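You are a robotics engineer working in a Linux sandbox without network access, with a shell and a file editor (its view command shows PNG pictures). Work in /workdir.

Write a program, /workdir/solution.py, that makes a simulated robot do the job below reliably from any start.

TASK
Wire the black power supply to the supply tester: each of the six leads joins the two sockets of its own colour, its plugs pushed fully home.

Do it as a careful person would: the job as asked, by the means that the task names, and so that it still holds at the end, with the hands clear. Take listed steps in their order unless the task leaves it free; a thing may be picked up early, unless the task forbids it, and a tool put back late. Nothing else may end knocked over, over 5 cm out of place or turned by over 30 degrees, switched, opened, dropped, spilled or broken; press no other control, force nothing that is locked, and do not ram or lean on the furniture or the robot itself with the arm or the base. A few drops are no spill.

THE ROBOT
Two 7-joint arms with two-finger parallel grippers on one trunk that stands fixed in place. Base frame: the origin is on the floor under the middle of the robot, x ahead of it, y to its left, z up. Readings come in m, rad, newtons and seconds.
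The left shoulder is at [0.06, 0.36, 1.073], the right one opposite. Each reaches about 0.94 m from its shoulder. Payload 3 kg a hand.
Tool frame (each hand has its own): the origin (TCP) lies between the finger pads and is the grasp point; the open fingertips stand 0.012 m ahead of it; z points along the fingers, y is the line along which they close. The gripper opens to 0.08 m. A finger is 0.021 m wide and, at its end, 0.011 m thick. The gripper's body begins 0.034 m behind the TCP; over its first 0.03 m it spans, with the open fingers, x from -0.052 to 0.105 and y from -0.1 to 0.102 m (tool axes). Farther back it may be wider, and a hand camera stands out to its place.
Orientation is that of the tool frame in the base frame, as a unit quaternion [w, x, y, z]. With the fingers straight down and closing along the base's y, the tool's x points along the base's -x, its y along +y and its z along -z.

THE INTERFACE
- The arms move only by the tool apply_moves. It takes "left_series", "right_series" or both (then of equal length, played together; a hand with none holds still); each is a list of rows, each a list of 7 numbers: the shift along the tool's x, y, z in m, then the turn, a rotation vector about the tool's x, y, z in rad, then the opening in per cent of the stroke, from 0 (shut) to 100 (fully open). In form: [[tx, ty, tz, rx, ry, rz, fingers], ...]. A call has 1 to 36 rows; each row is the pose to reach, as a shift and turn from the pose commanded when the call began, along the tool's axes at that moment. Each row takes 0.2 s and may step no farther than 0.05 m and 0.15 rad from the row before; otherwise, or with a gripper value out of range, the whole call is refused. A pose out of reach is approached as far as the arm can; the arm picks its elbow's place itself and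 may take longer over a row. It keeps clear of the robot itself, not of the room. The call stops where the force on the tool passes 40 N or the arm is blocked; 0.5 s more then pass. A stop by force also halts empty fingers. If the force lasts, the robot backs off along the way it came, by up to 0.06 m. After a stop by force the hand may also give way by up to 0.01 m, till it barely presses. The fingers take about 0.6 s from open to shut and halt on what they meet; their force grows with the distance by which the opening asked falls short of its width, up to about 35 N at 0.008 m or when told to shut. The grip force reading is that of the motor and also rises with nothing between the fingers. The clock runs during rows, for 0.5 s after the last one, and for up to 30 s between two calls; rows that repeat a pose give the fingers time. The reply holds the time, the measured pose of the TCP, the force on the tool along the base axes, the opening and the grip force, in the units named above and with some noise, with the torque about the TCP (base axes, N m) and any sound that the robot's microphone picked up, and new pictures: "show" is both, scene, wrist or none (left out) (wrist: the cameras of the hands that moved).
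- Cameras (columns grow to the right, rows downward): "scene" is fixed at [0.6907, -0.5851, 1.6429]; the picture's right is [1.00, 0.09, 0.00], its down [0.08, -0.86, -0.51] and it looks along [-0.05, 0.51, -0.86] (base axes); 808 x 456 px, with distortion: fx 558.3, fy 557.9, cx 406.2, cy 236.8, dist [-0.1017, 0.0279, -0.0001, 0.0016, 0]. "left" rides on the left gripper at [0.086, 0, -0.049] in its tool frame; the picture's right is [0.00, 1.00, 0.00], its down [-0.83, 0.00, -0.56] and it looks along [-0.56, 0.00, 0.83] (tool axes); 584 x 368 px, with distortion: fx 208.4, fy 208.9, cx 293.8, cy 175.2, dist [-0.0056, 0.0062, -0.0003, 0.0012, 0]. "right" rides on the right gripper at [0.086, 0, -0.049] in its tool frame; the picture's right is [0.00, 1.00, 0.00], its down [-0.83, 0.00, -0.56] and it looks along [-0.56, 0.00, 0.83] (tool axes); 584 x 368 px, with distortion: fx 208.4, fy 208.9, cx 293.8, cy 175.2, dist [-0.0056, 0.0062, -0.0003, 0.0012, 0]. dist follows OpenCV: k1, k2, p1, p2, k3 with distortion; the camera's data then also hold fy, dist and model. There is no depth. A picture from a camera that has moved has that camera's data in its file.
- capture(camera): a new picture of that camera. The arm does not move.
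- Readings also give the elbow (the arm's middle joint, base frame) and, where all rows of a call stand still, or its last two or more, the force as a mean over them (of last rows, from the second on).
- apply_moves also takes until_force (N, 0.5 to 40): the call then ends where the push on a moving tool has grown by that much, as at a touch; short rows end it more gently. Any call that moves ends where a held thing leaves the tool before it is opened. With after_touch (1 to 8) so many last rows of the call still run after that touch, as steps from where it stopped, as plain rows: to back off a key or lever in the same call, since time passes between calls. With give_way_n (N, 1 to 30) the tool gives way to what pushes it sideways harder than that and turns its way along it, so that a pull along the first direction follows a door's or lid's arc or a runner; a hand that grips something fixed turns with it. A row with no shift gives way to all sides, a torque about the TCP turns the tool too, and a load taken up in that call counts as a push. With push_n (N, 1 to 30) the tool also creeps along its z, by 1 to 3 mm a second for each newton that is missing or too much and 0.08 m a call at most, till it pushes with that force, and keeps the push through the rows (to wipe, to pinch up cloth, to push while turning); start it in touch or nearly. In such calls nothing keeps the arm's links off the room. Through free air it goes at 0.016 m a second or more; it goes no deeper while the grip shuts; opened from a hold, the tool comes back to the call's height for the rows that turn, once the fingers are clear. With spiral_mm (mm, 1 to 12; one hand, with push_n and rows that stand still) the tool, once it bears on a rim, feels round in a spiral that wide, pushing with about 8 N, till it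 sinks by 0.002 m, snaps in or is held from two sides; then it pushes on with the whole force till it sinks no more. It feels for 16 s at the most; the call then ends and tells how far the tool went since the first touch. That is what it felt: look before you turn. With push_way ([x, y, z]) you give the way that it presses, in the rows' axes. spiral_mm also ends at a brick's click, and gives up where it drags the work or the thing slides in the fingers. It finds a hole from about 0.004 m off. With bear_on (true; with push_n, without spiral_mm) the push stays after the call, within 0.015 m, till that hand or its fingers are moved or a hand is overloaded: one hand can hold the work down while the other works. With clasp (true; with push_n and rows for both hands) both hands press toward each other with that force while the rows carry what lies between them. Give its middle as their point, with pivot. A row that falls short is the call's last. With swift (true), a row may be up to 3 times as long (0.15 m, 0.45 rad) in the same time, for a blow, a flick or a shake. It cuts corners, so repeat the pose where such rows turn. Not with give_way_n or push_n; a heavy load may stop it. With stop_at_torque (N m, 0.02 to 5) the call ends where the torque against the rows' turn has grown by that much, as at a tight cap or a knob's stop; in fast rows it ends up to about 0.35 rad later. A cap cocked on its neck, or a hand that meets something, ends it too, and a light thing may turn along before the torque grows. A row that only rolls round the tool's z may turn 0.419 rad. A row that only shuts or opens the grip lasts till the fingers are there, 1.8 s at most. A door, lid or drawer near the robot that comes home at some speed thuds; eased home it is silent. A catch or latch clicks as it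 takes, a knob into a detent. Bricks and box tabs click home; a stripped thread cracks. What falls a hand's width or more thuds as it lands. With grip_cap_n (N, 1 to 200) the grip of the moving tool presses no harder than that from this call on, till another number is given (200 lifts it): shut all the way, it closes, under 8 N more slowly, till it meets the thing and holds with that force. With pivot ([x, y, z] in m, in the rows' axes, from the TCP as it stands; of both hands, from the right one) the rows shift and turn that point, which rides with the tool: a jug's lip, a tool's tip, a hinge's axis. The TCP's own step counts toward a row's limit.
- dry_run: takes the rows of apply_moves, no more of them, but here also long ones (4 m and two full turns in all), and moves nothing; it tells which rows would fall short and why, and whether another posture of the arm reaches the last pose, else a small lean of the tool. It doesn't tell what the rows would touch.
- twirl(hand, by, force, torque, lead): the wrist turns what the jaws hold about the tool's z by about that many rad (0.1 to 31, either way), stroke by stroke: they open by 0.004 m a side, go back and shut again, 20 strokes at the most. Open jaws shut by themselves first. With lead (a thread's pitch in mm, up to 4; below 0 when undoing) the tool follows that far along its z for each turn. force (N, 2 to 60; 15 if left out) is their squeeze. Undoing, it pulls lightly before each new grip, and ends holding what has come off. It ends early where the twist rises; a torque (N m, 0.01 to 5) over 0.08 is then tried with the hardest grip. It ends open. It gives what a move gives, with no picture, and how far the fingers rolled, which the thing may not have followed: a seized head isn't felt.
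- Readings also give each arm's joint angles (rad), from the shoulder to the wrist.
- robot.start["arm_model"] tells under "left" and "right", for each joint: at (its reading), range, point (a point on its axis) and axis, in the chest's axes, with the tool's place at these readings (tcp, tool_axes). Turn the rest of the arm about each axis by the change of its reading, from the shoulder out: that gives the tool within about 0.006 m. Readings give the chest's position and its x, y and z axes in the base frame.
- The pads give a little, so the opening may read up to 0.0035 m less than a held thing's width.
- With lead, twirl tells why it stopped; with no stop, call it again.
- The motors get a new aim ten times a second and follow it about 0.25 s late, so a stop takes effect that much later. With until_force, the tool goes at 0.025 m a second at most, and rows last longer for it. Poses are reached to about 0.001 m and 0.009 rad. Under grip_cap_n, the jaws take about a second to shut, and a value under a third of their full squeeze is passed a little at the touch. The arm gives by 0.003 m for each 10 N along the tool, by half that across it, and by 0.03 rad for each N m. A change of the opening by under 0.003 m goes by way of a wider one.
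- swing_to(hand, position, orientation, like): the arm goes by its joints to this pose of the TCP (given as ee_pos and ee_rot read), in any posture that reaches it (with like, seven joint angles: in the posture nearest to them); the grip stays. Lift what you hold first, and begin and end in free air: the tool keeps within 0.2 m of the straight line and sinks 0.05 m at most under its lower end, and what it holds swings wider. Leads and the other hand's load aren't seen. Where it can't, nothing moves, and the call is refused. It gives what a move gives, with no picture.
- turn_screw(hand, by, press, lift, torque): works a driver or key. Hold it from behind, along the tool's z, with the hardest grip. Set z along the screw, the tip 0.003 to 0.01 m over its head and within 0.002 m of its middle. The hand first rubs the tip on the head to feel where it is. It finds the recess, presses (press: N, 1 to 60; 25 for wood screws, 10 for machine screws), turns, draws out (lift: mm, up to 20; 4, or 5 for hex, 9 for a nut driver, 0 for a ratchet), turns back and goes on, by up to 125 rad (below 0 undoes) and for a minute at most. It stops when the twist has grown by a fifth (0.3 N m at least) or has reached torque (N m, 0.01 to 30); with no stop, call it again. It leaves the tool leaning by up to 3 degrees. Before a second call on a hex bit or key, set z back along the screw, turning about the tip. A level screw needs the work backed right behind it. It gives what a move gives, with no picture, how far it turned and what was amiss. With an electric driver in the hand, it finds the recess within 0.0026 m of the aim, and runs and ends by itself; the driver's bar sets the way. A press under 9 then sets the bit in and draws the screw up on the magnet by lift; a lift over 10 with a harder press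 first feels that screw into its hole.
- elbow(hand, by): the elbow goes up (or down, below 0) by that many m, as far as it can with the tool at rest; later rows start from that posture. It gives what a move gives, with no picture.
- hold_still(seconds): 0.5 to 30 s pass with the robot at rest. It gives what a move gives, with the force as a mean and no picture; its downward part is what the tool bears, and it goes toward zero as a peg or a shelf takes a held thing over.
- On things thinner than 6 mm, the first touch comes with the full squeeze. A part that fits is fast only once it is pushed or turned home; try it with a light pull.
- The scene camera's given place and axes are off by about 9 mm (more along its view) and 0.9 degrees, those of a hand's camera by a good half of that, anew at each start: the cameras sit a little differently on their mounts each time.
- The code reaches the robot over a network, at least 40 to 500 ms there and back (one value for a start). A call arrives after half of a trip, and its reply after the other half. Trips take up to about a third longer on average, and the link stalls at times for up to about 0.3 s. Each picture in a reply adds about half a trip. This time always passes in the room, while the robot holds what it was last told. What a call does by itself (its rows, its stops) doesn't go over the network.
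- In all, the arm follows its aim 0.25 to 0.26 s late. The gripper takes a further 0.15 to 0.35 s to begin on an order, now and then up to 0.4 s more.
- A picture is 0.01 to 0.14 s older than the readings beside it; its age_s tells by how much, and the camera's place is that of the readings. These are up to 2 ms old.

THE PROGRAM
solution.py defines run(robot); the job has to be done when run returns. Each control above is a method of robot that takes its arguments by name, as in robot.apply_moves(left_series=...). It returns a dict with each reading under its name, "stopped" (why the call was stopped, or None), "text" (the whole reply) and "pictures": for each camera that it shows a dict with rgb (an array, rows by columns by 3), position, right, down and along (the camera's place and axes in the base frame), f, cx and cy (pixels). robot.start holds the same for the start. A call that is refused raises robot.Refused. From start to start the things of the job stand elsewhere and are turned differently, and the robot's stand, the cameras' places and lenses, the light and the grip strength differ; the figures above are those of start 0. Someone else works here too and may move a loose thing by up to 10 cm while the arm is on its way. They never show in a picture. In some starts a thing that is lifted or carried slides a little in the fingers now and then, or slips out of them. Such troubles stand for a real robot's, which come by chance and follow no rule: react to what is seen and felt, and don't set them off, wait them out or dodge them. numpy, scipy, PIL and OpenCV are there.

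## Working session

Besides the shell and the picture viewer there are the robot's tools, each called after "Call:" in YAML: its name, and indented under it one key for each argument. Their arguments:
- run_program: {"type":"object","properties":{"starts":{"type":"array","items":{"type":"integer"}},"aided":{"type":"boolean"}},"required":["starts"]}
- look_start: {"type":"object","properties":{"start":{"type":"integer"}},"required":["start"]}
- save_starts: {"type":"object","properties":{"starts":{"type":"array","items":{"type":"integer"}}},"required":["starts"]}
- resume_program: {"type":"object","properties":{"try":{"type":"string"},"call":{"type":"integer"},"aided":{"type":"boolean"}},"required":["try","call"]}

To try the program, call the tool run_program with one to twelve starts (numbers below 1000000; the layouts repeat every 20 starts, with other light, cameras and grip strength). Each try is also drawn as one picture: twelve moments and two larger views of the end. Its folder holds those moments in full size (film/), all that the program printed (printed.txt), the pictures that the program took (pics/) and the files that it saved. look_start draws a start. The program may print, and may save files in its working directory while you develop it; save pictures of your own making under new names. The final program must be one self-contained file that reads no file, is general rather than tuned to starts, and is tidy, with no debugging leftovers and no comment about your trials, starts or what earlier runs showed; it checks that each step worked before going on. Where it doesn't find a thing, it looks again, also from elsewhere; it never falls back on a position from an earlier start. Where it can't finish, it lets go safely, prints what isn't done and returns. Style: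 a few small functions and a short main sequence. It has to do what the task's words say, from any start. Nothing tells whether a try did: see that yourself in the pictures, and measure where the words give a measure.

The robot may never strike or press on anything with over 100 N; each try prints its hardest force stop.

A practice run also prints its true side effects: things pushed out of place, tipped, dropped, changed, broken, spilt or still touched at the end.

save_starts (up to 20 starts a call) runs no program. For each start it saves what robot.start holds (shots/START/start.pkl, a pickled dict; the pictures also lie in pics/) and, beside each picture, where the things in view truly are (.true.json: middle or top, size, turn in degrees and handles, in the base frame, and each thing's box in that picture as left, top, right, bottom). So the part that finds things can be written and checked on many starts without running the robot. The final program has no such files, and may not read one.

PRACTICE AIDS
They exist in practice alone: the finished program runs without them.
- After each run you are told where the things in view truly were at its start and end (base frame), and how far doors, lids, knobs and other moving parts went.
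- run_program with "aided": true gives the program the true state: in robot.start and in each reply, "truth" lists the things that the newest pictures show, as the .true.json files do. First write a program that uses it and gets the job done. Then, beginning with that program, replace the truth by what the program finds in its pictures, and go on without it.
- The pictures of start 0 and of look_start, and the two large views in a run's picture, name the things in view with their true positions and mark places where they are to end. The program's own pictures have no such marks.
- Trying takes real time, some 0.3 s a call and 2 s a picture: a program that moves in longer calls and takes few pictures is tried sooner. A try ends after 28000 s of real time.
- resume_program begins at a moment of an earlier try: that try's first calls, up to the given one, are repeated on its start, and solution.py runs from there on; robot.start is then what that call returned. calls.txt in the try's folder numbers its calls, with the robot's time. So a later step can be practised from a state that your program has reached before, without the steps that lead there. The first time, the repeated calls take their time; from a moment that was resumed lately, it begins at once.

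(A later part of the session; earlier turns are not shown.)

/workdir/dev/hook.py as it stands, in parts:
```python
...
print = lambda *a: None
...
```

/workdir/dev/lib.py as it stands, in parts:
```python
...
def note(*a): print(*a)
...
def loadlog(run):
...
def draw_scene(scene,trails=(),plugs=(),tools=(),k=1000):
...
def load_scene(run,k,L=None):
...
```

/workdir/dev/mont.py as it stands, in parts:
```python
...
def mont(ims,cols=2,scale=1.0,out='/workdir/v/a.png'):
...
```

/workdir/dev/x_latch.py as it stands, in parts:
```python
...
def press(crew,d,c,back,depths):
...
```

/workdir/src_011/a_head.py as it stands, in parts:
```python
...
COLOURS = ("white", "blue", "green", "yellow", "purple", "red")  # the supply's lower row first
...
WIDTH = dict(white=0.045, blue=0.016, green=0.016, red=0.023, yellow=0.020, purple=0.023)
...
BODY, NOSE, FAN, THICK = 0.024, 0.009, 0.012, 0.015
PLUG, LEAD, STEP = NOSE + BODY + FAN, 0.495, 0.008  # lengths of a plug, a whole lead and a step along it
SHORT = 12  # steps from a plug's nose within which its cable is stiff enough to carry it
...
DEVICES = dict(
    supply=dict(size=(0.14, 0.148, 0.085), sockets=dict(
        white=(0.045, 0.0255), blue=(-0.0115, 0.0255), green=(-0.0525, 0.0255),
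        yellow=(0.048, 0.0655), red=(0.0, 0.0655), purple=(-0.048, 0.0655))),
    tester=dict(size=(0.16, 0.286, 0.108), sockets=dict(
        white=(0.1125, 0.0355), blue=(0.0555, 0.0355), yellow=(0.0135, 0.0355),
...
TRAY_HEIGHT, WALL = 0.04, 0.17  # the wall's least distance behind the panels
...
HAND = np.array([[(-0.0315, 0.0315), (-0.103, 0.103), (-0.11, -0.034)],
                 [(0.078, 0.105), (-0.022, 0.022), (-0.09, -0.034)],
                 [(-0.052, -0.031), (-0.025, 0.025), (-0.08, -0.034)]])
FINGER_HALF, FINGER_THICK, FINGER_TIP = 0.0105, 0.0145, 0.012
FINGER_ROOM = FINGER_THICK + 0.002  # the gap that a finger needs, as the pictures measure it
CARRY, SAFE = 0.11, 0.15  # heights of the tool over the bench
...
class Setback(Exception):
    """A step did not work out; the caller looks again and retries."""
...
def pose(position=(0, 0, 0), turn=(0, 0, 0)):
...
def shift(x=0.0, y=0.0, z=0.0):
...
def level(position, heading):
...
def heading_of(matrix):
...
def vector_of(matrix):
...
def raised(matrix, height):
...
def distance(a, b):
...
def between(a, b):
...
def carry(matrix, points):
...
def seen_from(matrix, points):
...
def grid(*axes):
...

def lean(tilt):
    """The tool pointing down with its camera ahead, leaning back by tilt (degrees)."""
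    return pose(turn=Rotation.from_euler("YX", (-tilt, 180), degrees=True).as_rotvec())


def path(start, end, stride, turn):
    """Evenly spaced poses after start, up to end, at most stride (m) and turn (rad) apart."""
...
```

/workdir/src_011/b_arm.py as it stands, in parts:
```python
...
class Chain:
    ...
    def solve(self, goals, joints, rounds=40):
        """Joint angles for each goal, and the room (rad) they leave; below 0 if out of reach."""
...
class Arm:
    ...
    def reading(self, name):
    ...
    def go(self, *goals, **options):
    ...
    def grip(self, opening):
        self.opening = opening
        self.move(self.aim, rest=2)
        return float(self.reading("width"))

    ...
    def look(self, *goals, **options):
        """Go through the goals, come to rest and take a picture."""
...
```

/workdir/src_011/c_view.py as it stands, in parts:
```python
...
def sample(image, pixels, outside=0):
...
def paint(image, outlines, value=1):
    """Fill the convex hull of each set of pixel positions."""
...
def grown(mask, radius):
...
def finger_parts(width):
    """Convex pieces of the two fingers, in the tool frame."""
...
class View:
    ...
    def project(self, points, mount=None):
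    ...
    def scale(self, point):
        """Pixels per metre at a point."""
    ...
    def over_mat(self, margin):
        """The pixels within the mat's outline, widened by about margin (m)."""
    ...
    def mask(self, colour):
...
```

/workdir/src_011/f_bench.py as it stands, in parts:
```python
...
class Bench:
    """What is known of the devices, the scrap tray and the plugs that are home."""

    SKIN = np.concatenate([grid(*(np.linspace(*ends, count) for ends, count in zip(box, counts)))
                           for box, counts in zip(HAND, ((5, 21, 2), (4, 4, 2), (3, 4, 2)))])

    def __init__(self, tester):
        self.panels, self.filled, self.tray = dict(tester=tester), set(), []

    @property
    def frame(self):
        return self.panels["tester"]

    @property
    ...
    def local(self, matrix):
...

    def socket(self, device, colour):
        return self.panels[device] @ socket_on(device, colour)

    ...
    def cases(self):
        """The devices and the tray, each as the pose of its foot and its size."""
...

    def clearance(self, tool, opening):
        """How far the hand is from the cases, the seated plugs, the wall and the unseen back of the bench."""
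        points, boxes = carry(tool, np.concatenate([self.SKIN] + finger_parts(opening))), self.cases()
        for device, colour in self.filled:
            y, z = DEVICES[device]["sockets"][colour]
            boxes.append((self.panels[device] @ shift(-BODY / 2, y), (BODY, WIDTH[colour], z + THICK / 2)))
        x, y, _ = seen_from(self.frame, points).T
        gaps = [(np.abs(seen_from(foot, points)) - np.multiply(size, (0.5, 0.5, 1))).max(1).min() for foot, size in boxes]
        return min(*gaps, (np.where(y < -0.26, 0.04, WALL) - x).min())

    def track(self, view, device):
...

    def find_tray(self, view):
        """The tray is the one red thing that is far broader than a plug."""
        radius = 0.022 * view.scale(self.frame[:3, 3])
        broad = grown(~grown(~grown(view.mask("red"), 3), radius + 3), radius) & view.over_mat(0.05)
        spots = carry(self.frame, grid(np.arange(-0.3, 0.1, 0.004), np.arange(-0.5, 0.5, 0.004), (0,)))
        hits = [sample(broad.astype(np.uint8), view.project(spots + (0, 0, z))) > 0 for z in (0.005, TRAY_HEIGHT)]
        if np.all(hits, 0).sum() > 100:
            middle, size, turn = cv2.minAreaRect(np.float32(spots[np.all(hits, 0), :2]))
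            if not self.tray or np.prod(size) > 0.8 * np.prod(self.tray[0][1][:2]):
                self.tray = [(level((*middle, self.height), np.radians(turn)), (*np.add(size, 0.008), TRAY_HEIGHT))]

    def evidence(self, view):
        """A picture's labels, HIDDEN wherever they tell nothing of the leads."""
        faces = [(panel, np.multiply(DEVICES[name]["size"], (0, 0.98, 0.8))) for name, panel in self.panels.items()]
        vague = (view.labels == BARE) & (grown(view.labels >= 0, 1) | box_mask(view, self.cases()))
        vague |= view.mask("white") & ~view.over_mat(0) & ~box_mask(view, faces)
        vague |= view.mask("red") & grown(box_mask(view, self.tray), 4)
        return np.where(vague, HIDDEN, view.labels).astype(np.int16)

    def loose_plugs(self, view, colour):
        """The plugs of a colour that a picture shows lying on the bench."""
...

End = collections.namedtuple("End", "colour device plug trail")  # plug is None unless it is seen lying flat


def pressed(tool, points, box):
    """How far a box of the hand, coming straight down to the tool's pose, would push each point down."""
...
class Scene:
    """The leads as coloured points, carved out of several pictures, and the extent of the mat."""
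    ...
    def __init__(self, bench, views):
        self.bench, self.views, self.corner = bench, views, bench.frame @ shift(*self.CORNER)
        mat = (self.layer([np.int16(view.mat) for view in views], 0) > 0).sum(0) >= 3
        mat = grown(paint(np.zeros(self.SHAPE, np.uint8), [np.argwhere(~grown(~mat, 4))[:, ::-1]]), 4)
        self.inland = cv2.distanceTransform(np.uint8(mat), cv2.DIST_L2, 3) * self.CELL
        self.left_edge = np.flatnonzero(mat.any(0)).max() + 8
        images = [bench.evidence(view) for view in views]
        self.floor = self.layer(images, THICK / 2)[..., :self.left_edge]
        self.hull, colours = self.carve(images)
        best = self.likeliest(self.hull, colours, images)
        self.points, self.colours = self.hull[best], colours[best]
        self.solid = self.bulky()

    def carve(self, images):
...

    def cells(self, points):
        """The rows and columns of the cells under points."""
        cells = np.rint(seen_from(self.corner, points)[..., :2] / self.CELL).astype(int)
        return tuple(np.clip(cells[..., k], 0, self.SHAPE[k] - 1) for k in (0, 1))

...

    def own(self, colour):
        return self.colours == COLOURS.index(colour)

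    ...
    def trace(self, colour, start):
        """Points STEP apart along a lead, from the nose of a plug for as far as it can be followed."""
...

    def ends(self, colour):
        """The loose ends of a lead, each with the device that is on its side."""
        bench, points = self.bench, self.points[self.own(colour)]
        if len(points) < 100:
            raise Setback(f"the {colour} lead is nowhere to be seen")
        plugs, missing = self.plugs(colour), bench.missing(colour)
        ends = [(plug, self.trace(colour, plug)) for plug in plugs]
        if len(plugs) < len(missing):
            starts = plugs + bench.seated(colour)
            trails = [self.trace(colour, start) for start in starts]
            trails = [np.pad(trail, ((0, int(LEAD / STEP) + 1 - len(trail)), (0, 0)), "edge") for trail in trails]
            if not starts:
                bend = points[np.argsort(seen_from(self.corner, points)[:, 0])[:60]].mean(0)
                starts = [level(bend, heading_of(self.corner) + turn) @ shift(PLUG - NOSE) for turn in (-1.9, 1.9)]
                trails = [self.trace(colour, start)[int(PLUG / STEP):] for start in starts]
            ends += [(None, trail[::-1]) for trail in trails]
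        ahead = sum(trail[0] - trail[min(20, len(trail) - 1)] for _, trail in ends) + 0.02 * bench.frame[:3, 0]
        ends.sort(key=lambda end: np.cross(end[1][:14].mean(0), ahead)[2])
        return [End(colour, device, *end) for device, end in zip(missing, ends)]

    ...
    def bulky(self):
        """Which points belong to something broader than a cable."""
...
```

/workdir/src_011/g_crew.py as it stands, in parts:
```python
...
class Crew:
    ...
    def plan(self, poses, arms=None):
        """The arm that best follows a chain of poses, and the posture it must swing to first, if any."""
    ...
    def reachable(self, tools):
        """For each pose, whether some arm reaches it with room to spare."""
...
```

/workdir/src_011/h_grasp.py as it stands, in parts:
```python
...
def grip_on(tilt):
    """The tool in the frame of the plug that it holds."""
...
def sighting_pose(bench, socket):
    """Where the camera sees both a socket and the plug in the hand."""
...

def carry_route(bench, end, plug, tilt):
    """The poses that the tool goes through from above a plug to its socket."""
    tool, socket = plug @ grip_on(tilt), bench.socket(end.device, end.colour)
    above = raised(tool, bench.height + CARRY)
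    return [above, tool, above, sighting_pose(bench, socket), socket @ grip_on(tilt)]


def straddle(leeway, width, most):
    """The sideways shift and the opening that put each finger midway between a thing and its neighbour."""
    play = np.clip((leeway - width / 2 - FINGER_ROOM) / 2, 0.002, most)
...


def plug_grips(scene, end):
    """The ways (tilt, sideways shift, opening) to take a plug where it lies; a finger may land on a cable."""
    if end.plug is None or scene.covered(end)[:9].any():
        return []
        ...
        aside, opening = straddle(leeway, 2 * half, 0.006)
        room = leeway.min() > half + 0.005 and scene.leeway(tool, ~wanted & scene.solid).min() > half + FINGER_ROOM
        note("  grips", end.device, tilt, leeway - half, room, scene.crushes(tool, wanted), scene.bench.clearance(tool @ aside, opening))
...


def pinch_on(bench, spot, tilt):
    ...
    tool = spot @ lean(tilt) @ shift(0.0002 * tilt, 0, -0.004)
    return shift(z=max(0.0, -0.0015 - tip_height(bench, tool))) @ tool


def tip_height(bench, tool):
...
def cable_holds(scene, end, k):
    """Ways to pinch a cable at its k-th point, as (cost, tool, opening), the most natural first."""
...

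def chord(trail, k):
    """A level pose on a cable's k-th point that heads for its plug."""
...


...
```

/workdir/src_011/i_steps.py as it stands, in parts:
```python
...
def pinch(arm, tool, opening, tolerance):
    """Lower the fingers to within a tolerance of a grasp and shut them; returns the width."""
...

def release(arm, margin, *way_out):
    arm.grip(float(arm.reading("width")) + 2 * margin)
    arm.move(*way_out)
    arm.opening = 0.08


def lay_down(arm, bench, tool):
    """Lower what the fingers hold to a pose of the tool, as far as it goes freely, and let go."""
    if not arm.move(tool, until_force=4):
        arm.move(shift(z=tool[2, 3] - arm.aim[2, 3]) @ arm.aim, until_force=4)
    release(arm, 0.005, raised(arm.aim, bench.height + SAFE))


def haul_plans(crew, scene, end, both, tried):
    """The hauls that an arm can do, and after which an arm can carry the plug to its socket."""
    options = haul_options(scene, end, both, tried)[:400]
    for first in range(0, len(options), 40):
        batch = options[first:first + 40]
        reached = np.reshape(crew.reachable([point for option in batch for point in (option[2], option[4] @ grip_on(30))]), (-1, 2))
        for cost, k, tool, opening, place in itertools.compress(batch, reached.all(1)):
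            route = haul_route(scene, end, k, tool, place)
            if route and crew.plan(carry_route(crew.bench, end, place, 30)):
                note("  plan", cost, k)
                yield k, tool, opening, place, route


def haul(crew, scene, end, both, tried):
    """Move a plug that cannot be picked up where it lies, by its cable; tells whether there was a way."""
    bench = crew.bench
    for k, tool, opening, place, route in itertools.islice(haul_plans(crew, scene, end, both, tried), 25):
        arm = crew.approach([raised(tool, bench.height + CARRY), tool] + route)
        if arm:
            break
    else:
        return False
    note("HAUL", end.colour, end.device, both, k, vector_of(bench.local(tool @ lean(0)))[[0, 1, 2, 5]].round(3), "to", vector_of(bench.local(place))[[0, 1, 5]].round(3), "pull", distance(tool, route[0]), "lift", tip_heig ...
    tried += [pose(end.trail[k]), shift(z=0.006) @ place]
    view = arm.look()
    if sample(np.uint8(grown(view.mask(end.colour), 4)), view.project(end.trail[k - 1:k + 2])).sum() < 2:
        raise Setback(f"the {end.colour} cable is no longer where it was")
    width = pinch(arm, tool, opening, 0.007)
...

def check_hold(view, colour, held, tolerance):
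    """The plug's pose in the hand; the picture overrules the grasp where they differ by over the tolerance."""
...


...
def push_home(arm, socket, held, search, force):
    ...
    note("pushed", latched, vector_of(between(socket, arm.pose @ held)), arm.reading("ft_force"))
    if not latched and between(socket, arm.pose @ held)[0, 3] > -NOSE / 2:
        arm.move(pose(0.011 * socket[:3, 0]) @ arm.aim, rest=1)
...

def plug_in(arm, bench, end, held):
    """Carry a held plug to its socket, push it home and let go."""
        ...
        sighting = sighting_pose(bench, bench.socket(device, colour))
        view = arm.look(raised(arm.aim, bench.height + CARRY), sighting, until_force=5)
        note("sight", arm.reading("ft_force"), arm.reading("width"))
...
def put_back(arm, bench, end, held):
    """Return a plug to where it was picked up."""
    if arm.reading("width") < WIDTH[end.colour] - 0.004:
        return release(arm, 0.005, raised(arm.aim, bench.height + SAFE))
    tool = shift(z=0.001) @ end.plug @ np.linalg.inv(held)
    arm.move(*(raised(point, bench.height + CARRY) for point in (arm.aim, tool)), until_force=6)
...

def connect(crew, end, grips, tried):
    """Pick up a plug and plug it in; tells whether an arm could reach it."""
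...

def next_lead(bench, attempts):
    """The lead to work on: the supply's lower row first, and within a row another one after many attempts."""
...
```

```bash
cd /workdir; cat dev/rod1.py; echo ------; cat dev/rod2.py; echo -----; cat dev/lib.py; echo ----; cat dev/cache.py; echo; cat dev/s; ls dev cache runs | head -150
```

```text
from lib import *
import re
NL=31; LINK=LEAD/NL
def nodes(s): return (s[...,0]+1j*s[...,1])[...,None]+np.concatenate([np.zeros(s.shape[:-1]+(1,)),np.cumsum(LINK*np.exp(1j*s[...,2:]),-1)],-1)
M=np.r_[0,0,1:NL+1]; MM=np.maximum.outer(M,M)
D=np.diff(np.eye(NL+2)[2:],axis=0)
def model(P):
    j=np.arange(1,NL); k=np.where((j<3)|(j>NL-3),30.,1.)
    rest=np.exp(-(np.abs(j-NL/2)/P['kink'])**4); rest*=P['turn']/rest.sum()
    return k,rest
def flex(s,t,w,k,rest):
    u=np.concatenate([np.tile([1,1j],(len(s),1)),1j*LINK*np.exp(1j*s[:,2:])],1)
    W=np.cumsum(w[:,::-1],1)[:,::-1]; F=np.cumsum((w*(t-nodes(s)))[:,::-1],1)[:,::-1]
    H=(u[:,:,None]*u.conj()[:,None]).real*W[:,MM]+D.T@(k[:,None]*D)
    g=(u.conj()*F[:,M]).real-((s@D.T-rest)*k)@D
    d=np.linalg.solve(H,g[...,None])[...,0]
    return s+d/np.maximum(1,np.abs(d[:,2:]).max(1,keepdims=True)/0.4)
def cz(F,p): p=seen_from(F,p); return p[...,0]+1j*p[...,1]
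def shape_of(S,c):
    """nodes from the supply end, or None if the traces are not clean"""
    F=S['panels']['tester']; E=S['ends'].get(c)
    if E is None: return None
    tr={e[1]:cz(F,e[3]) for e in E if e[2] is not None}
    seated=[d for d in DEVICES if (d,c) in S['filled']]
    for d,t in zip(seated,S['ends'][c,'seated']): tr[d]=cz(F,t)
    if len(tr)<2: return None
    t=np.zeros(NL+1,complex); w=np.zeros(NL+1)
    for d,sl in (('supply',slice(None)),('tester',slice(None,None,-1))):
        q=tr[d][::2][:17]; t[sl][:len(q)]=q; w[sl][:len(q)]=1
    if w.sum()<26: return None
    idx=np.flatnonzero(w); p=np.interp(np.arange(NL+1),idx,t[idx])
    s=np.r_[p[0].real,p[0].imag,np.unwrap(np.angle(np.diff(p)))][None]
    k,rest=model(dict(kink=2.5,turn=np.sign(s[0,-1]-s[0,2])*3.2))
    for _ in range(6): s=flex(s,t[None],w[None]*2e4,k,rest)
    if np.abs(nodes(s)[0]-t)[idx].max()>0.012: return None
    return s[0]
def samples():
    out=[]
    for f in sorted(glob.glob('/workdir/cache/*.pkl')):
        C=pickle.load(open(f,'rb'))
        for k in C:
            S=C[k]; c=S['colour']; ls=' '.join(S['lines'])
            if c is None or k+1 not in C or 'SETBACK' in ls or 'hauled False' in ls or 'pop' in ls or 'thud' in ls: continue
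            a,b=shape_of(S,c),shape_of(C[k+1],c)
            if a is None or b is None: continue
            F=S['panels']['tester']; seated=[d for d in DEVICES if (d,c) in S['filled']]
            name=f.split('/')[-1][:-4]+':%d'%k
            if ls.startswith('HAUL'):
                m=re.match(r'HAUL \w+ (\w+) \w+ (\d+) \[(.*?)\] to \[(.*?)\] pull (\S+) lift (\S+)',ls)
                e=[e for e in S['ends'][c] if e[1]==m[1]][0]; kk=int(m[2]); pl=np.array(m[4].split(),float)
                sp=between(F,chord(e[3],kk)); last=level((*pl[:2],0),pl[2])@shift(NOSE-kk*STEP)
                P=lambda T:(T[0,3]+1j*T[1,3],heading_of(T))
                way=[P(sp),P(sp@shift(-float(m[5])*(float(m[5])>.006))),P(last)]
                out.append(dict(name=name,kind='haul',c=c,dev=m[1],k=kk,way=way,lift=float(m[6]),a=a,b=b,seated=seated))
            elif ls.startswith('PICK') and 'pushed True' in ls and not seated:
                d=ls.split()[2]; e=[e for e in S['ends'][c] if e[1]==d][0]
                so=between(F,C[k+1]['panels'][d]@socket_on(d,c)); P=lambda T:(T[0,3]+1j*T[1,3],heading_of(T))
                out.append(dict(name=name,kind='pick',c=c,dev=d,k=2,way=[P(between(F,e[2])),P(so@shift(-.1)),P(so)],lift=.1,a=a,b=b,seated=seated))
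    return out
if __name__=='__main__':
    X=samples(); pickle.dump(X,open('/workdir/cache/samples.pk','wb'))
    print(len(X),collections.Counter((x['kind'],x['c']) for x in X))
    ini=[x['a'] for x in X if x['c'] in('yellow','purple','red','green') and abs(x['a'][-1]-x['a'][2]-3.14)<.3]
    print(len(ini),np.median([np.diff(s[2:]) for s in ini],0).round(2), np.array([s[-1]-s[2] for s in (x['a'] for x in X)]).round(1))
------
from rod1 import *
X=pickle.load(open('/workdir/cache/samples.pk','rb'))
STEPS=24
def prep(X):
    s=np.array([x['a'] for x in X]); p=nodes(s); B=len(X)
    hold=np.array([x['k']/2 if x['dev']=='supply' else NL-x['k']/2 for x in X])
    pos=[];ang=[]
    for x in X:
        z=np.array([w[0] for w in x['way']]); h=np.unwrap([w[1] for w in x['way']])
        L=np.r_[0,np.cumsum(np.abs(np.diff(z))+0.1*np.abs(np.diff(h))+1e-6)]; u=np.linspace(0,L[-1],STEPS+1)
        pos.append(np.interp(u,L,z)); ang.append(np.interp(u,L,h))
    fixed=np.zeros((B,NL+1))
    for i,x in enumerate(X):
        if 'supply' in x['seated']: fixed[i,:3]=1
        if 'tester' in x['seated']: fixed[i,-3:]=1
    return s,p,hold,np.array(pos),np.array(ang),fixed
def sim(X,P,pre=None):
    s,p0,hold,pos,ang,fixed=pre or prep(X); j=np.arange(NL+1)
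    k,rest=model(P); k=k*np.where(np.abs(np.arange(1,NL)-NL/2)<3,P['soft'],1); rest=rest*np.sign(s[:,-1]-s[:,2])[:,None]; rest=rest+P['mem']*(s@D.T-rest)
    pick=np.array([x['kind']=='pick' for x in X]); lift=np.array([x['lift'] for x in X]); white=np.array([x['c']=='white' for x in X])
    d=np.abs(j-hold[:,None]); pin=(d<=1)*1.0
    base=P['f']*np.where((j<3)|(j>NL-3),P['plug'],1.)*np.where(white,P['white'],1)[:,None]
    ds=np.where(fixed[:,:1]>0,j,np.where(fixed[:,-1:]>0,NL-j,99))
    base=base*np.clip(ds/P['seat'],0,1)**4
    fr=base*np.clip(d/(P['span']*(lift[:,None]/0.02)**P['pw']),0,1)**4
    p=p0; v=0*p.real+P['v0']
    for n in range(1,STEPS+1+P['after']):
        m=min(n,STEPS)
        tgt=pos[:,m,None]+(p0-pos[:,:1])*np.exp(1j*(ang[:,m]-ang[:,0]))[:,None]
        if n>STEPS: pin=pin*pick[:,None]; fr=np.where(pick[:,None],base*np.clip(d/P['seat'],0,1)**4,base)
        for it in range(P['its']):
            w=fr/(v+P['eps'])+1e-2; w=np.where(pin+fixed>0,1e6,w)
            t=np.where(pin>0,tgt,np.where(fixed>0,p0,p))
            s=flex(s,t,w,k,rest); v=np.abs(nodes(s)-p)
        p=nodes(s)
    return s
def errs(X,s):
    p=nodes(s); q=nodes(np.array([x['b'] for x in X]))
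    e=np.abs(p-q); e2=np.abs(p-q[:,::-1]); sw=e2.mean(1)<e.mean(1)
    return np.where(sw[:,None],e2,e)
P0=dict(kink=2.5,turn=3.15,f=.15,plug=4.,white=.3,seat=16.,span=6.,pw=.5,eps=1e-3,v0=.003,after=int(sys.argv[1]),its=int(sys.argv[2]),soft=.7,mem=.1)
if __name__=='__main__':
    pre=prep(X); pick=np.array([x['kind']=='pick' for x in X])
    q=nodes(np.array([x['b'] for x in X])); print('moved',np.abs(q-pre[1]).mean())
    def score(P):
        e=errs(X,sim(X,P,pre)); m=(e[:,[1,-2]].mean(1)+e.mean(1))/2
        return np.minimum(m,.05).mean(),e
    P=dict(P0)
    P=dict(P0); best=score(P)[0]
    for r in (2,1.5,1.3,1.15):
      for key in 'soft mem f plug white seat span pw eps kink turn v0'.split():
        for m in (r,1/r):
            if key=='turn': m=m**.2
            while True:
                Q=dict(P); Q[key]*=m; c=score(Q)[0]
                if c<best-1e-5: best,P=c,Q
                else: break
    print(round(best,4),{k:round(v,4) for k,v in P.items()},flush=True)
    e=score(P)[1]; pickle.dump(P,open('/workdir/cache/P.pk','wb'))
    for sel,n in ((pick,'pick'),(~pick,'haul')): print(n,np.percentile(e[sel][:,[1,-2]].max(1),[25,50,75,90]),np.percentile(e[sel][:,15],[25,50,75,90]))
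-----
import os,glob,sys,pickle,json,time
sys.path.insert(0,'/workdir/dev')
from mont import mont
exec(compile(''.join(open(f).read() for f in sorted(glob.glob('/workdir/src/[a-z]_*.py'))),'sol','exec'))
PAL=np.array([dict(white=[255,255,255],blue=[40,90,255],green=[0,200,0],red=[255,0,0],yellow=[255,220,0],purple=[170,50,220])[c] for c in COLOURS]+[[90,40,40],[30,30,30]],np.uint8)
def note(*a): print(*a)
def truth_error(*a): return ''
def labimg(v): return PAL[v.labels]
def start(i): return pickle.load(open(f'/workdir/shots/{i}/start.pkl','rb'))
def rpose(r,h):
    return pose(r[h+'_ee_pos'],Rotation.from_quat(np.roll(r[h+'_ee_rot'],-1)).as_rotvec())
def loadlog(run):
    L=pickle.load(open(f'/workdir/runs/{run}/log.pkl','rb'))
    for e in L: e['pic']=dict(e['pic'],rgb=cv2.imdecode(e['pic']['rgb'],1))
    return L
def view_of(e,mount=None): return View(e['pic'],e['mount'] if mount is None else mount,e['tool'],e['width'])
def truth_plugs(truth,colour):
    return [level(t['centre'],np.radians(t['yaw']+90))@shift(0.0125) for t in truth if t['name']==colour+' plug']
def draw_plug(img,v,colour,plug,k=1,col=(0,255,255)):
    for part in plug_parts(colour):
        h=cv2.convexHull(np.round((v.project(carry(plug,part))*k+(k-1)/2)*16).astype(np.int32))
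        cv2.polylines(img,[h],True,col,1,cv2.LINE_AA,4)
class FakeRobot:
    def __init__(s,i): s.start=start(i%20)
def fake_crew(i,tester,supply,filled=()):
    c=Crew(FakeRobot(i)); c.bench.panels=dict(tester=level(tester[:3],tester[3]),supply=level(supply[:3],supply[3])); c.bench.filled=set(filled); return c
np.set_printoptions(suppress=True,linewidth=200,precision=3)
def draw_scene(scene,trails=(),plugs=(),tools=(),k=1000):
    F=scene.bench.frame; pts=seen_from(F,scene.points); col=scene.colours.astype(int)
    im=np.zeros((int(.48*k)+int(.13*k),int(.82*k),3),np.uint8)+40
    px=lambda p:(int((0.41-p[1])*k),int((0.13-p[0])*k))
    o=np.argsort(pts[:,2])
    for p,c in zip(pts[o],col[o]):
        s=0.45+0.55*min(1,p[2]/0.05)
        cv2.circle(im,px(p),1,(PAL[c]*s).tolist(),-1)
        cv2.circle(im,(px(p)[0],int((.6-p[2])*k)),1,PAL[c].tolist(),-1)
    for foot,size in scene.bench.cases():
        c=seen_from(F,carry(foot,np.array([(-.5,-.5,0),(.5,-.5,0),(.5,.5,0),(-.5,.5,0)])*size))
        cv2.polylines(im,[np.array([px(p) for p in c])],True,(150,150,150),1)
    for t in trails:
        for p in seen_from(F,t): cv2.circle(im,px(p),1,(0,255,255),-1)
        cv2.circle(im,px(seen_from(F,t)[0]),4,(0,255,255),1)
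    for colour,plug in plugs:
        for part in plug_parts(colour)[:3]:
            cv2.polylines(im,[cv2.convexHull(np.array([px(p) for p in seen_from(F,carry(plug,part))],np.int32))],True,(255,128,0),1)
    for tool,op in tools:
        for part in finger_parts(op)[::2]:
            cv2.polylines(im,[cv2.convexHull(np.array([px(p) for p in seen_from(F,carry(tool,part))],np.int32))],True,(255,0,255),1)
    return im
def load_scene(run,k,L=None):
    L=L or loadlog(run); S=pickle.load(open(f'/workdir/runs/{run}/scenes.pkl','rb'))[k]
    P=S['panels']; crew=fake_crew(int(run.split('start')[1]),vector_of(P['tester'])[[0,1,2,5]],vector_of(P['supply'])[[0,1,2,5]],S['filled'])
    crew.bench.tray=S['tray']
    return crew,Scene(crew.bench,[view_of(L[i]) for i in S['views']])
----
from lib import *
import lib,re
lib.note=lambda *a: None
def actions(run):
    acts={};k=None
    for l in open(f'/workdir/runs/{run}/notes.txt'):
        t=l.split('] ',1)[1] if '] ' in l else ''
        if t.startswith('SCENE'): k=int(t.split()[1]); acts[k]=dict(lines=[],colour=None)
        elif k is not None:
            if t.startswith('ENDS'): acts[k]['colour']=t.split()[1]
            if re.match(r'\s*(HAUL|PICK|pushed|hauled|SETBACK|width)',t) or 'pop' in t or 'thud' in t: acts[k]['lines'].append(t.strip())
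    return acts
for run in sys.argv[1:]:
    L=loadlog(run); A=actions(run); out={}
    for k in A:
        crew,scene=load_scene(run,k,L)
        ends={}
        for c in {A[k]['colour'],A.get(k-1,{}).get('colour')}-{None}:
            try: ends[c]=[tuple(e) for e in scene.ends(c)] if crew.bench.missing(c) else []
            except Setback: ends[c]=None
            ends[c,'seated']=[scene.trace(c,s) for s in crew.bench.seated(c)]
        out[k]=dict(A[k],ends=ends,points=scene.points.astype('f4'),colours=scene.colours.astype('i1'),solid=scene.solid,inland=scene.inland.astype('f2'),panels=crew.bench.panels,filled=crew.bench.filled,tray=crew.bench.tray)
    pickle.dump(out,open(f'/workdir/cache/{run}.pkl','wb')); print(run,len(out),flush=True)

#!/bin/bash
grep "SCENE\|HAUL\|PICK\|pushed\|SETBACK\|GONE\|pop\|thud\|cpu\|DONE\|CRASH\|hauled False" /workdir/runs/$1/notes.txt | awk '/SCENE/{s=$5; next}{$1="";$2=""; print "s" s, $0}' | sed -E 's/  */ /g; s/([0-9]\.[0-9]{3})[0-9]/\1/g; s/0\./\./g; s/(pushed [A-Za-z]* \[ ?[^ ]* [^ ]* [^ ]*) .*/\1/; s/the (left|right) arm was stopped: stopped in/stop/' | cut -c1-${2:-125} | awk '/pushed True/{printf " OK%s", substr($0,index($0,"True")+4); next}{printf "\n%s",$0}'; echo
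cache:
011_start0.pkl
011_start1.pkl
011_start13.pkl
011_start14.pkl
011_start16.pkl
011_start18.pkl
011_start19.pkl
011_start2.pkl
011_start3.pkl
011_start4.pkl
011_start5.pkl
011_start7.pkl
P.pk
samples.pk

dev:
base.py
cache.py
cam.py
e1.py
e2.py
e3.py
e4.py
e5.py
hook.py
kin.py
lib.py
m1.py
m2.py
m3.py
m4.py
m5.py
mk
mont.py
n
panels.pkl
rod1.py
rod2.py
rod3.py
s
sc.py
show.py
t1.py
t10.py
t11.py
t12.py
t13.py
t14.py
t15.py
t16.py
t17.py
t18.py
t19.py
t2.py
t20.py
t21.py
t22.py
t23.py
t24.py
t3.py
t30.py
t31.py
t32.py
t4.py
t5.py
t6.py
t7.py
t8.py
t9.py
x_latch.py

runs:
002_start0
003_start0
004_start0
005_start0
005_start16
006_start0
007_start0
007_start13
007_start5
007_start8
008_start5
009_start0
009_start2
009_start5
009_start9
010_start0
010_start2
010_start5
010_start9
011_start0
011_start1
011_start13
011_start14
011_start16
011_start18
011_start19
011_start2
011_start3
011_start4
011_start5
011_start7
012_start18
013_start18
014_start18
015_start18
016_start18
```

View /workdir/v/a.png

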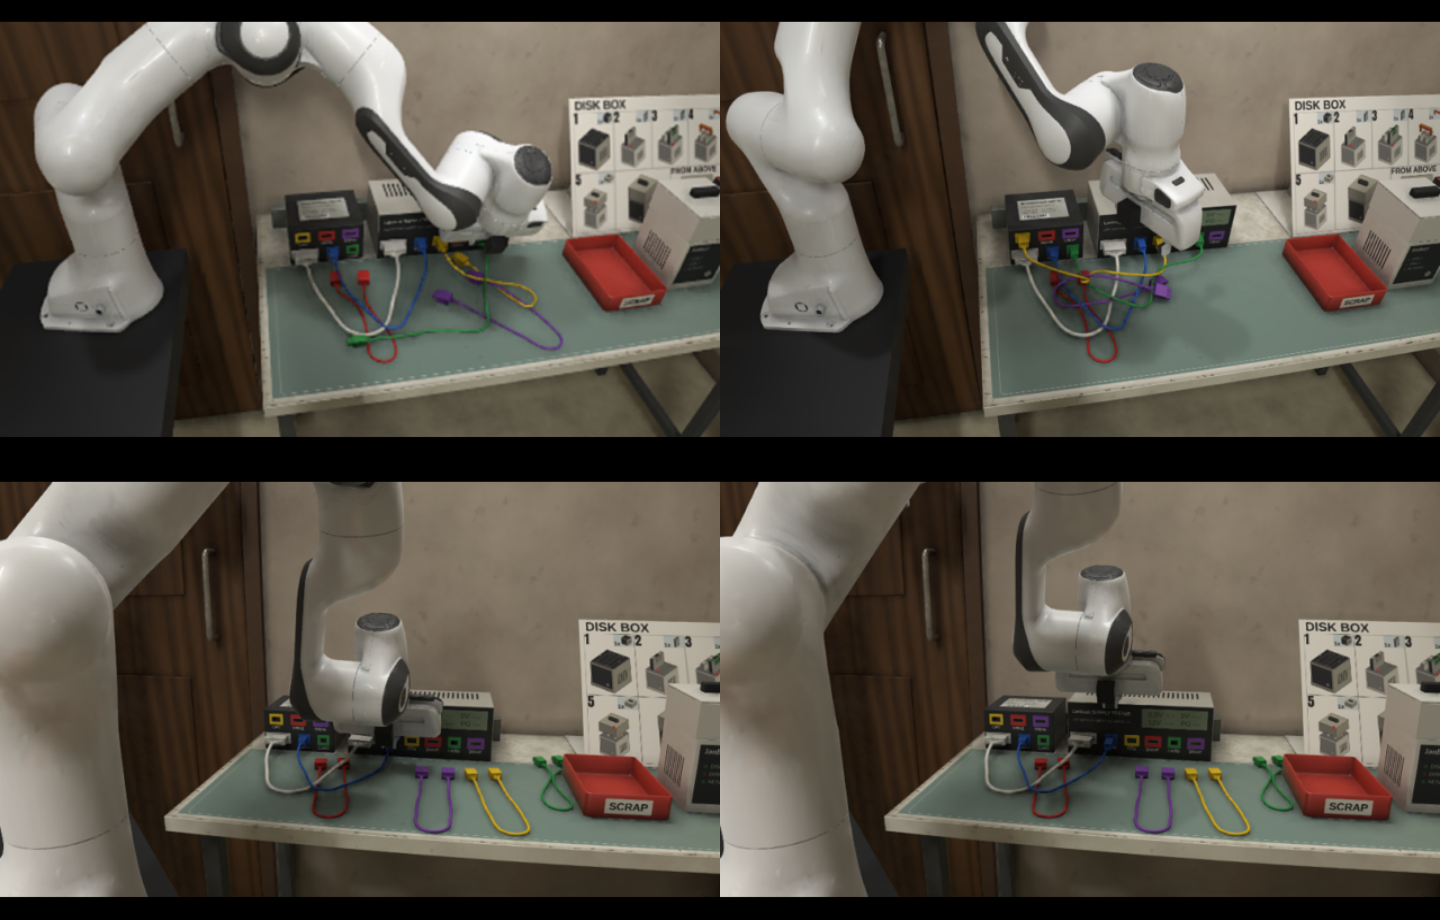

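```bash
cd /workdir/dev; cat > t33.py <<'E'
from lib import *
for f in sorted(glob.glob('/workdir/cache/*.pkl')):
    C=pickle.load(open(f,'rb'))
    print(f[-14:], [np.round(C[k]['tray'][0][1][:2],2).tolist() if C[k]['tray'] else None for k in list(C)[::4]])
print(pickle.load(open('/workdir/cache/P.pk','rb')))
E
python3 t33.py; cat sc.py; cat t30.py; tail -3 ../runs/011_start1/notes.txt; cat ../runs/011_start1/printed.txt | tail -5; ls ../runs/011_start1
```

```text
011_start0.pkl [[0.18, 0.13], [0.18, 0.13], [0.18, 0.14], [0.18, 0.13], [0.18, 0.14], [0.18, 0.14]]
011_start1.pkl [None, [0.18, 0.13], [0.18, 0.13], [0.18, 0.12], [0.18, 0.13], [0.18, 0.13]]
11_start13.pkl [[0.09, 0.19], [0.18, 0.13], [0.18, 0.13], [0.13, 0.18], [0.19, 0.55], [0.18, 0.55]]
11_start14.pkl [[0.18, 0.07], [0.18, 0.14], [0.18, 0.13], [0.18, 0.13], [0.18, 0.13], [0.18, 0.13], [0.18, 0.13]]
11_start16.pkl [[0.08, 0.18], [0.19, 0.14], [0.14, 0.19], [0.18, 0.14], [0.18, 0.14], [0.18, 0.14], [0.18, 0.14], [0.18, 0.14]]
11_start18.pkl [[0.18, 0.12], [0.18, 0.13], [0.18, 0.14], [0.18, 0.14], [0.18, 0.12]]
11_start19.pkl [[0.19, 0.05], [0.19, 0.14], [0.19, 0.14], [0.19, 0.14], [0.19, 0.14], [0.19, 0.14], [0.19, 0.14], [0.19, 0.14]]
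011_start2.pkl [None, [0.18, 0.13], [0.18, 0.13], [0.18, 0.13], [0.18, 0.14], [0.19, 0.14]]
011_start3.pkl [[0.18, 0.04], [0.19, 0.14], [0.19, 0.14], [0.19, 0.14], [0.19, 0.14], [0.19, 0.14], [0.19, 0.14], [0.19, 0.14]]
011_start4.pkl [[0.19, 0.05], [0.19, 0.14], [0.19, 0.14], [0.19, 0.12], [0.19, 0.12], [0.18, 0.14], [0.19, 0.14]]
011_start5.pkl [[0.19, 0.06], [0.19, 0.14], [0.19, 0.14], [0.19, 0.13], [0.19, 0.13], [0.19, 0.14], [0.19, 0.14]]
011_start7.pkl [[0.18, 0.04], [0.18, 0.13], [0.18, 0.13], [0.18, 0.13], [0.18, 0.13], [0.18, 0.14], [0.18, 0.14]]
{'kink': 2.5, 'turn': 3.15, 'f': 0.09999999999999999, 'plug': 6.0, 'white': 0.19999999999999998, 'seat': 16.0, 'span': 4.0, 'pw': 0.75, 'eps': 0.0026000000000000003, 'v0': 0.003, 'after': 2, 'its': 2, 'soft': 0.7179487179487178, 'mem': 0.6000000000000001}
from lib import *
import lib
lib.note=lambda *a: None
run=sys.argv[1]; L=loadlog(run); ims=[]
for k in eval(sys.argv[2]):
    crew,scene=load_scene(run,k,L)
    trails=[];plugs=[]
    for c in sys.argv[3:]:
        try: ends=scene.ends(c)
        except Setback: ends=[]
        trails+=[e.trail for e in ends]; plugs+=[(c,e.plug) for e in ends if e.plug is not None]
    a=draw_scene(scene,trails,plugs)[60:,:720]
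    v=scene.views
    b=np.vstack([v[2].picture['rgb'],np.hstack([cv2.resize(v[j].picture['rgb'],(292,184),interpolation=cv2.INTER_AREA) for j in (1,4)])])[:550]
    im=np.hstack([a,b]); cv2.putText(im,'s%d v%d'%(k,pickle.load(open(f'/workdir/runs/{run}/scenes.pkl','rb'))[k]['views'][0]),(5,20),0,0.6,(0,255,255),2); ims.append(im)
mont(ims,1,1.0)
from lib import *
for run in sys.argv[1:]:
    L=pickle.load(open(f'/workdir/runs/{run}/log.pkl','rb')); T={}
    S=pickle.load(open(f'/workdir/runs/{run}/scenes.pkl','rb'))[-1]
    if run==sys.argv[1]: print([ (t['name'],) for t in L[S['views'][1]]['truth']], L[S['views'][1]]['truth'][0])
    tr=L[S['views'][1]]['truth']; out=[]
    for d,c in sorted(S['filled']):
        so=S['panels'][d]@socket_on(d,c); P=[t for t in tr if t['name']==c+' plug']
        if not P: continue
        t=min(P,key=lambda t:np.linalg.norm(t['centre']-so[:3,3])); e=seen_from(so,t['centre'])*1000
        out.append('%s%s %.1f,%.1f,%.1f y%.0f t%.0f'%(d[0],c[0],e[0]+12.5,e[1],e[2],(t['yaw']+90-np.degrees(heading_of(so))+180)%360-180,t['tilt']))
    print(run[9:],' | '.join(out))
[669 1386 v166] SCENE 23 7399
[670 1388 v166] DONE 12 []
[670 1388 v166] cpu 166.118
calls.txt
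film
film.png
log.pkl
notes.txt
pics
printed.txt
scenes.pkl
solution.py
```

```bash
cd /workdir/src; python3 - <<'E'
import re
s=open('f_bench.py').read()
s=s.replace('''    SKIN = np.concatenate([grid(*(np.linspace(*ends, count) for ends, count in zip(box, counts)))
                           for box, counts in zip(HAND, ((5, 21, 2), (4, 4, 2), (3, 4, 2)))])
''','''    SKIN = np.concatenate([grid(*(np.linspace(*ends, count) for ends, count in zip(box, counts)))
                           for box, counts in zip(HAND, ((5, 21, 2), (4, 4, 2), (3, 4, 2)))] + [WRIST])
''')
s=s.replace('''    def socket(self, device, colour):
''','''    def flat(self, points):
        """Places on the bench as complex numbers: x + iy in the tester's frame."""
        return seen_from(self.frame, points)[..., :2] @ (1, 1j)

    def socket(self, device, colour):
''')
s=s.replace('''    def clearance(self, tool, opening):
        """How far the hand is from the cases, the seated plugs, the wall and the unseen back of the bench."""
        points, boxes = carry(tool, np.concatenate([self.SKIN] + finger_parts(opening))), self.cases()
        for device, colour in self.filled:
            y, z = DEVICES[device]["sockets"][colour]
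            boxes.append((self.panels[device] @ shift(-BODY / 2, y), (BODY, WIDTH[colour], z + THICK / 2)))
        x, y, _ = seen_from(self.frame, points).T
        gaps = [(np.abs(seen_from(foot, points)) - np.multiply(size, (0.5, 0.5, 1))).max(1).min() for foot, size in boxes]
        return min(*gaps, (np.where(y < -0.26, 0.04, WALL) - x).min())
''','''    def boxes(self):
        """The cases and the seated plugs."""
        boxes = self.cases()
        for device, colour in self.filled:
            y, z = DEVICES[device]["sockets"][colour]
            boxes.append((self.panels[device] @ shift(-BODY / 2, y), (BODY, WIDTH[colour], z + THICK / 2)))
        return boxes

    def clearance(self, tool, opening):
        """How far the hand is from the boxes, the wall and the unseen back of the bench."""
        points = carry(tool, np.concatenate([self.SKIN] + finger_parts(opening)))
        x, y, z = seen_from(self.frame, points).T
        gaps = [(np.abs(seen_from(foot, points)) - np.multiply(size, (0.5, 0.5, 1))).max(1).min() for foot, size in self.boxes()]
        return min(*gaps, (np.where(y < -0.26, 0.04, WALL) - x).min())
''')
a=s.index('    def find_tray'); b=s.index('    def evidence')
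s=s[:a]+'''    def find_tray(self, view):
        """The tray is the one red thing that is far broader than a plug."""
        radius = 0.022 * view.scale(self.frame[:3, 3])
        broad = grown(~grown(~grown(view.mask("red"), 3), radius + 3), radius) & view.over_mat(0.05)
        spots = carry(self.frame, grid(np.linspace(-0.3, 0.1, 100), np.linspace(-0.5, 0.5, 250), (0,)))
        hits = [sample(broad.astype(np.uint8), view.project(spots + (0, 0, z))) > 0 for z in (0.005, TRAY_HEIGHT)]
        blobs = ndimage.label(np.all(hits, 0).reshape(100, 250))[0].ravel()
        spots = spots[blobs == 1 + np.argmax(np.bincount(blobs, minlength=2)[1:])]
        if len(spots) > 250:
            middle, size, turn = cv2.minAreaRect(np.float32(spots[:, :2]))
            if max(size) < 0.22 and (not self.tray or np.prod(size) > 0.8 * np.prod(self.tray[0][1][:2])):
                self.tray = [(level((*middle, self.height), np.radians(turn)), (*np.add(size, 0.008), TRAY_HEIGHT))]

'''+s[b:]
s=s.replace('''End = collections.namedtuple("End", "colour device plug trail")  # plug is None unless it is seen lying flat


''','')
s=s.replace('''        mat = grown(paint(np.zeros(self.SHAPE, np.uint8), [np.argwhere(~grown(~mat, 4))[:, ::-1]]), 4)
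        self.inland = cv2.distanceTransform(np.uint8(mat), cv2.DIST_L2, 3) * self.CELL
        self.left_edge = np.flatnonzero(mat.any(0)).max() + 8
''','''        mat = grown(paint(np.zeros(self.SHAPE, np.uint8), [np.argwhere(~grown(~mat, 4))[:, ::-1]]), 4)
        mat = np.maximum.accumulate(mat)
        self.inland = self.gaps(~mat) - self.gaps(mat)
        self.left_edge = np.flatnonzero(mat.any(0)).max() + 8
''')
s=s.replace('''        self.solid = self.bulky()
''','''        self.places, self.heights = bench.flat(self.points), self.points[:, 2] - bench.height
        self.give = self.pliancy()
''')
a=s.index('    def cells(self'); b=s.index('    def own(self')
s=s[:a]+'''    def cells(self, places):
        """The rows and columns of the cells at places."""
        cells = (places - complex(*self.CORNER)) / self.CELL + 0.5 + 0.5j
        return tuple(np.clip(part.astype(int), 0, size - 1) for part, size in zip((cells.real, cells.imag), self.SHAPE))

    def relief(self, chosen, sunk=0.0):
        """A map of how high the chosen points stand over the bench; below 0 where there are none."""
        heights = np.full(self.SHAPE, -1, np.float32)
        np.maximum.at(heights, self.cells(self.places[chosen]), (self.heights - sunk)[chosen])
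        return cv2.dilate(heights, np.ones((3, 3)))

    def gaps(self, taken):
        """A map of how far it is to the nearest cell that is taken."""
        return np.minimum(1.0, cv2.distanceTransform(np.uint8(~taken), cv2.DIST_L2, 3) * self.CELL)

'''+s[b:]
a=s.index('    def ends(self')
s=s[:a]+'''    def loose_ends(self, colour):
        """Each loose end of a lead as its plug, if that is seen lying flat, and the trail from its nose."""
        bench, own = self.bench, self.own(colour)
        if own.sum() < 100:
            raise Setback(f"the {colour} lead is nowhere to be seen")
        plugs = self.plugs(colour)
        ends = [(plug, self.trace(colour, plug)) for plug in plugs]
        if len(plugs) == len(bench.missing(colour)):
            return ends
        for start in plugs + bench.seated(colour):
            trail = self.trace(colour, start)
            return ends + [(None, np.pad(trail, ((0, int(LEAD / STEP) + 1 - len(trail)), (0, 0)), "edge")[::-1])]
        bend = self.points[own][np.argsort(self.places[own].real)[:60]].mean(0)
        starts = [level(bend, heading_of(self.corner) + turn) @ shift(PLUG - NOSE) for turn in (-1.9, 1.9)]
        return [(None, self.trace(colour, start)[int(PLUG / STEP):][::-1]) for start in starts]

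    def covers(self, colour, trail):
        """For each other lead, whether it passes over each point of a trail."""
        cells, heights = self.cells(self.bench.flat(trail)), trail[:, 2] - self.bench.height
        return {other: self.relief(self.own(other))[cells] > heights + 0.005 for other in COLOURS if other != colour}

    def pliancy(self):
        """How far each point may be pressed down: plugs not at all, cables the less the nearer to a seated plug."""
        give = np.full(len(self.points), 0.025)
        for colour, own in zip(COLOURS, map(self.own, COLOURS)):
            for socket in self.bench.seated(colour):
                lever = np.linalg.norm(self.points[own] - socket[:3, 3], axis=1)
                give[own] = np.minimum(give[own], np.clip(0.25 * lever - 0.005, 0.003, 0.025) * (0.4 if colour == "white" else 1))
            give[own] *= ~grown(~grown(self.relief(own) < 0.007, 3), 4)[self.cells(self.places[own])]
        return give

    def leeway(self, tool, chosen, firm=False):
        """How far to either side of the tool's middle the fingers come down clear of the chosen points, or of those that cannot give way."""
        near = chosen & (np.abs(self.points[:, :2] - tool[:2, 3]).max(1) < 0.08)
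        depths = pressed(tool, self.points[near], ((-0.012, 0.012), (-0.06, 0.06), (-0.034, FINGER_TIP + 0.006)))
        sides = seen_from(tool, self.points[near][depths > 1.2 * firm * self.give[near]])[:, 1]
        return np.array([np.sort(np.r_[side[side > 0], [0.06] * 4])[3] for side in (sides, -sides)])

    def crushes(self, tool, wanted):
        """Whether the palm would press a cable further down than it can give."""
        near = (np.abs(self.points[:, :2] - tool[:2, 3]).max(1) < 0.12) & ~wanted & (self.heights > 0.008) & (self.places.real < -0.03)
        give = np.maximum(0.003, np.minimum(self.give[near], self.heights[near] - 0.014))
        return (np.max([pressed(tool, self.points[near], box) for box in HAND], 0) > give).sum() > 6


'''
open('f_bench.py','w').write(s)
s=open('a_head.py').read()
s=s.replace('''FINGER_HALF, FINGER_THICK''','''WRIST = np.array([(0.13 * np.cos(turn), 0.13 * np.sin(turn), -0.17) for turn in np.arange(0, 6.2, 0.26)])  # the ring it may fill
FINGER_HALF, FINGER_THICK''',1)
s=s.replace('''def lean(tilt):''','''def ramp(value, full, none):
    """1 at full and beyond, falling to 0 at none."""
    return np.clip((value - none) / (full - none), 0, 1)


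def lean(tilt):''')
open('a_head.py','w').write(s)
E
git -C /workdir status 2>/dev/null | head -1
mv h_grasp.py i_grasp.py; mv i_steps.py k_steps.py
cat > h_lead.py <<'E'
# ---------------------------------------------------------------- how a lead moves

class Rod:
    """A lead as a springy chain of links that rubs on the bench, from its supply end to its tester end.

    A shape is the first node's x and y followed by the links' headings; all methods take rows of shapes.
    """

    LINKS, STEPS = 31, 24
    LINK, NODES = LEAD / LINKS, np.arange(LINKS + 1)
    BENDS = np.diff(np.eye(LINKS + 2)[2:], axis=0)
    MOVED = np.r_[0, 0, NODES[1:]]  # the first node that each entry of a shape moves
    IN_PLUG, FROM_MIDDLE = np.minimum(NODES, LINKS - NODES) < 3, np.abs(NODES[1:-1] - LINKS / 2)
    STIFFNESS = np.where(IN_PLUG[1:-1], 30, np.where(FROM_MIDDLE < 3, 0.7, 1.0))
    KINK = np.exp(-(FROM_MIDDLE / 2.5) ** 4) * np.pi / np.exp(-(FROM_MIDDLE / 2.5) ** 4).sum()  # it was folded in two

    def __init__(self, trails, seated, weight):
        """Fit the chain to the places along both ends; seated tells which of them are held fast."""
        targets, trust = np.zeros(self.LINKS + 1, complex), np.zeros(self.LINKS + 1)
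        for count, sure in ((self.LINKS, 200), (16, 20000)):
            for order, trail in zip((self.NODES, self.NODES[::-1]), trails):
                real = np.flatnonzero(np.diff(trail)[::2][:count])
                targets[order[real]], trust[order[real]] = trail[2 * real], sure
        known = np.flatnonzero(trust)
        line = np.interp(self.NODES, known, targets[known])
        moves = np.flatnonzero(np.diff(line))
        shape = np.r_[line[0].real, line[0].imag, np.interp(self.NODES[:-1], moves, np.unwrap(np.angle(np.diff(line)[moves])))][None]
        self.rest = self.KINK * np.sign(shape[0, -1] - shape[0, 2])
        for _ in range(8):
            shape = self.flex(shape, targets[None], trust[None])
        self.shape, self.rest = shape[0], 0.45 * self.rest + 0.55 * self.BENDS @ shape[0]
        self.from_seat = np.min([np.where(fast, order, 99) for fast, order in zip(seated, (self.NODES, self.NODES[::-1]))], 0)
        self.friction = weight * np.where(self.IN_PLUG, 4, 1) * ramp(self.from_seat, 19, 0) ** 4

    def nodes(self, shapes):
        steps = np.concatenate([shapes[..., :1] + 1j * shapes[..., 1:2], self.LINK * np.exp(1j * shapes[..., 2:])], -1)
        return np.cumsum(steps, -1)

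    def flex(self, shapes, targets, pulls):
        """One Newton step toward the balance of the chain's bends and of springs from its nodes to targets."""
        levers = np.concatenate([np.tile([1, 1j], (len(shapes), 1)), 1j * self.LINK * np.exp(1j * shapes[:, 2:])], 1)
        springs, forces = (np.cumsum(part[:, ::-1], 1)[:, ::-1] for part in (pulls, pulls * (targets - self.nodes(shapes))))
        curvature = (levers[:, :, None] * levers.conj()[:, None]).real * springs[:, np.maximum.outer(self.MOVED, self.MOVED)]
        slope = (levers.conj() * forces[:, self.MOVED]).real - (shapes @ self.BENDS.T - self.rest) * self.STIFFNESS @ self.BENDS
        steps = np.linalg.solve(curvature + self.BENDS.T * self.STIFFNESS @ self.BENDS, slope[..., None])[..., 0]
        return shapes + steps / np.maximum(1, np.abs(steps[:, 2:]).max(1, keepdims=True) / 0.4)

    def drag(self, shapes, holds, ways, turns, lifts, let_go):
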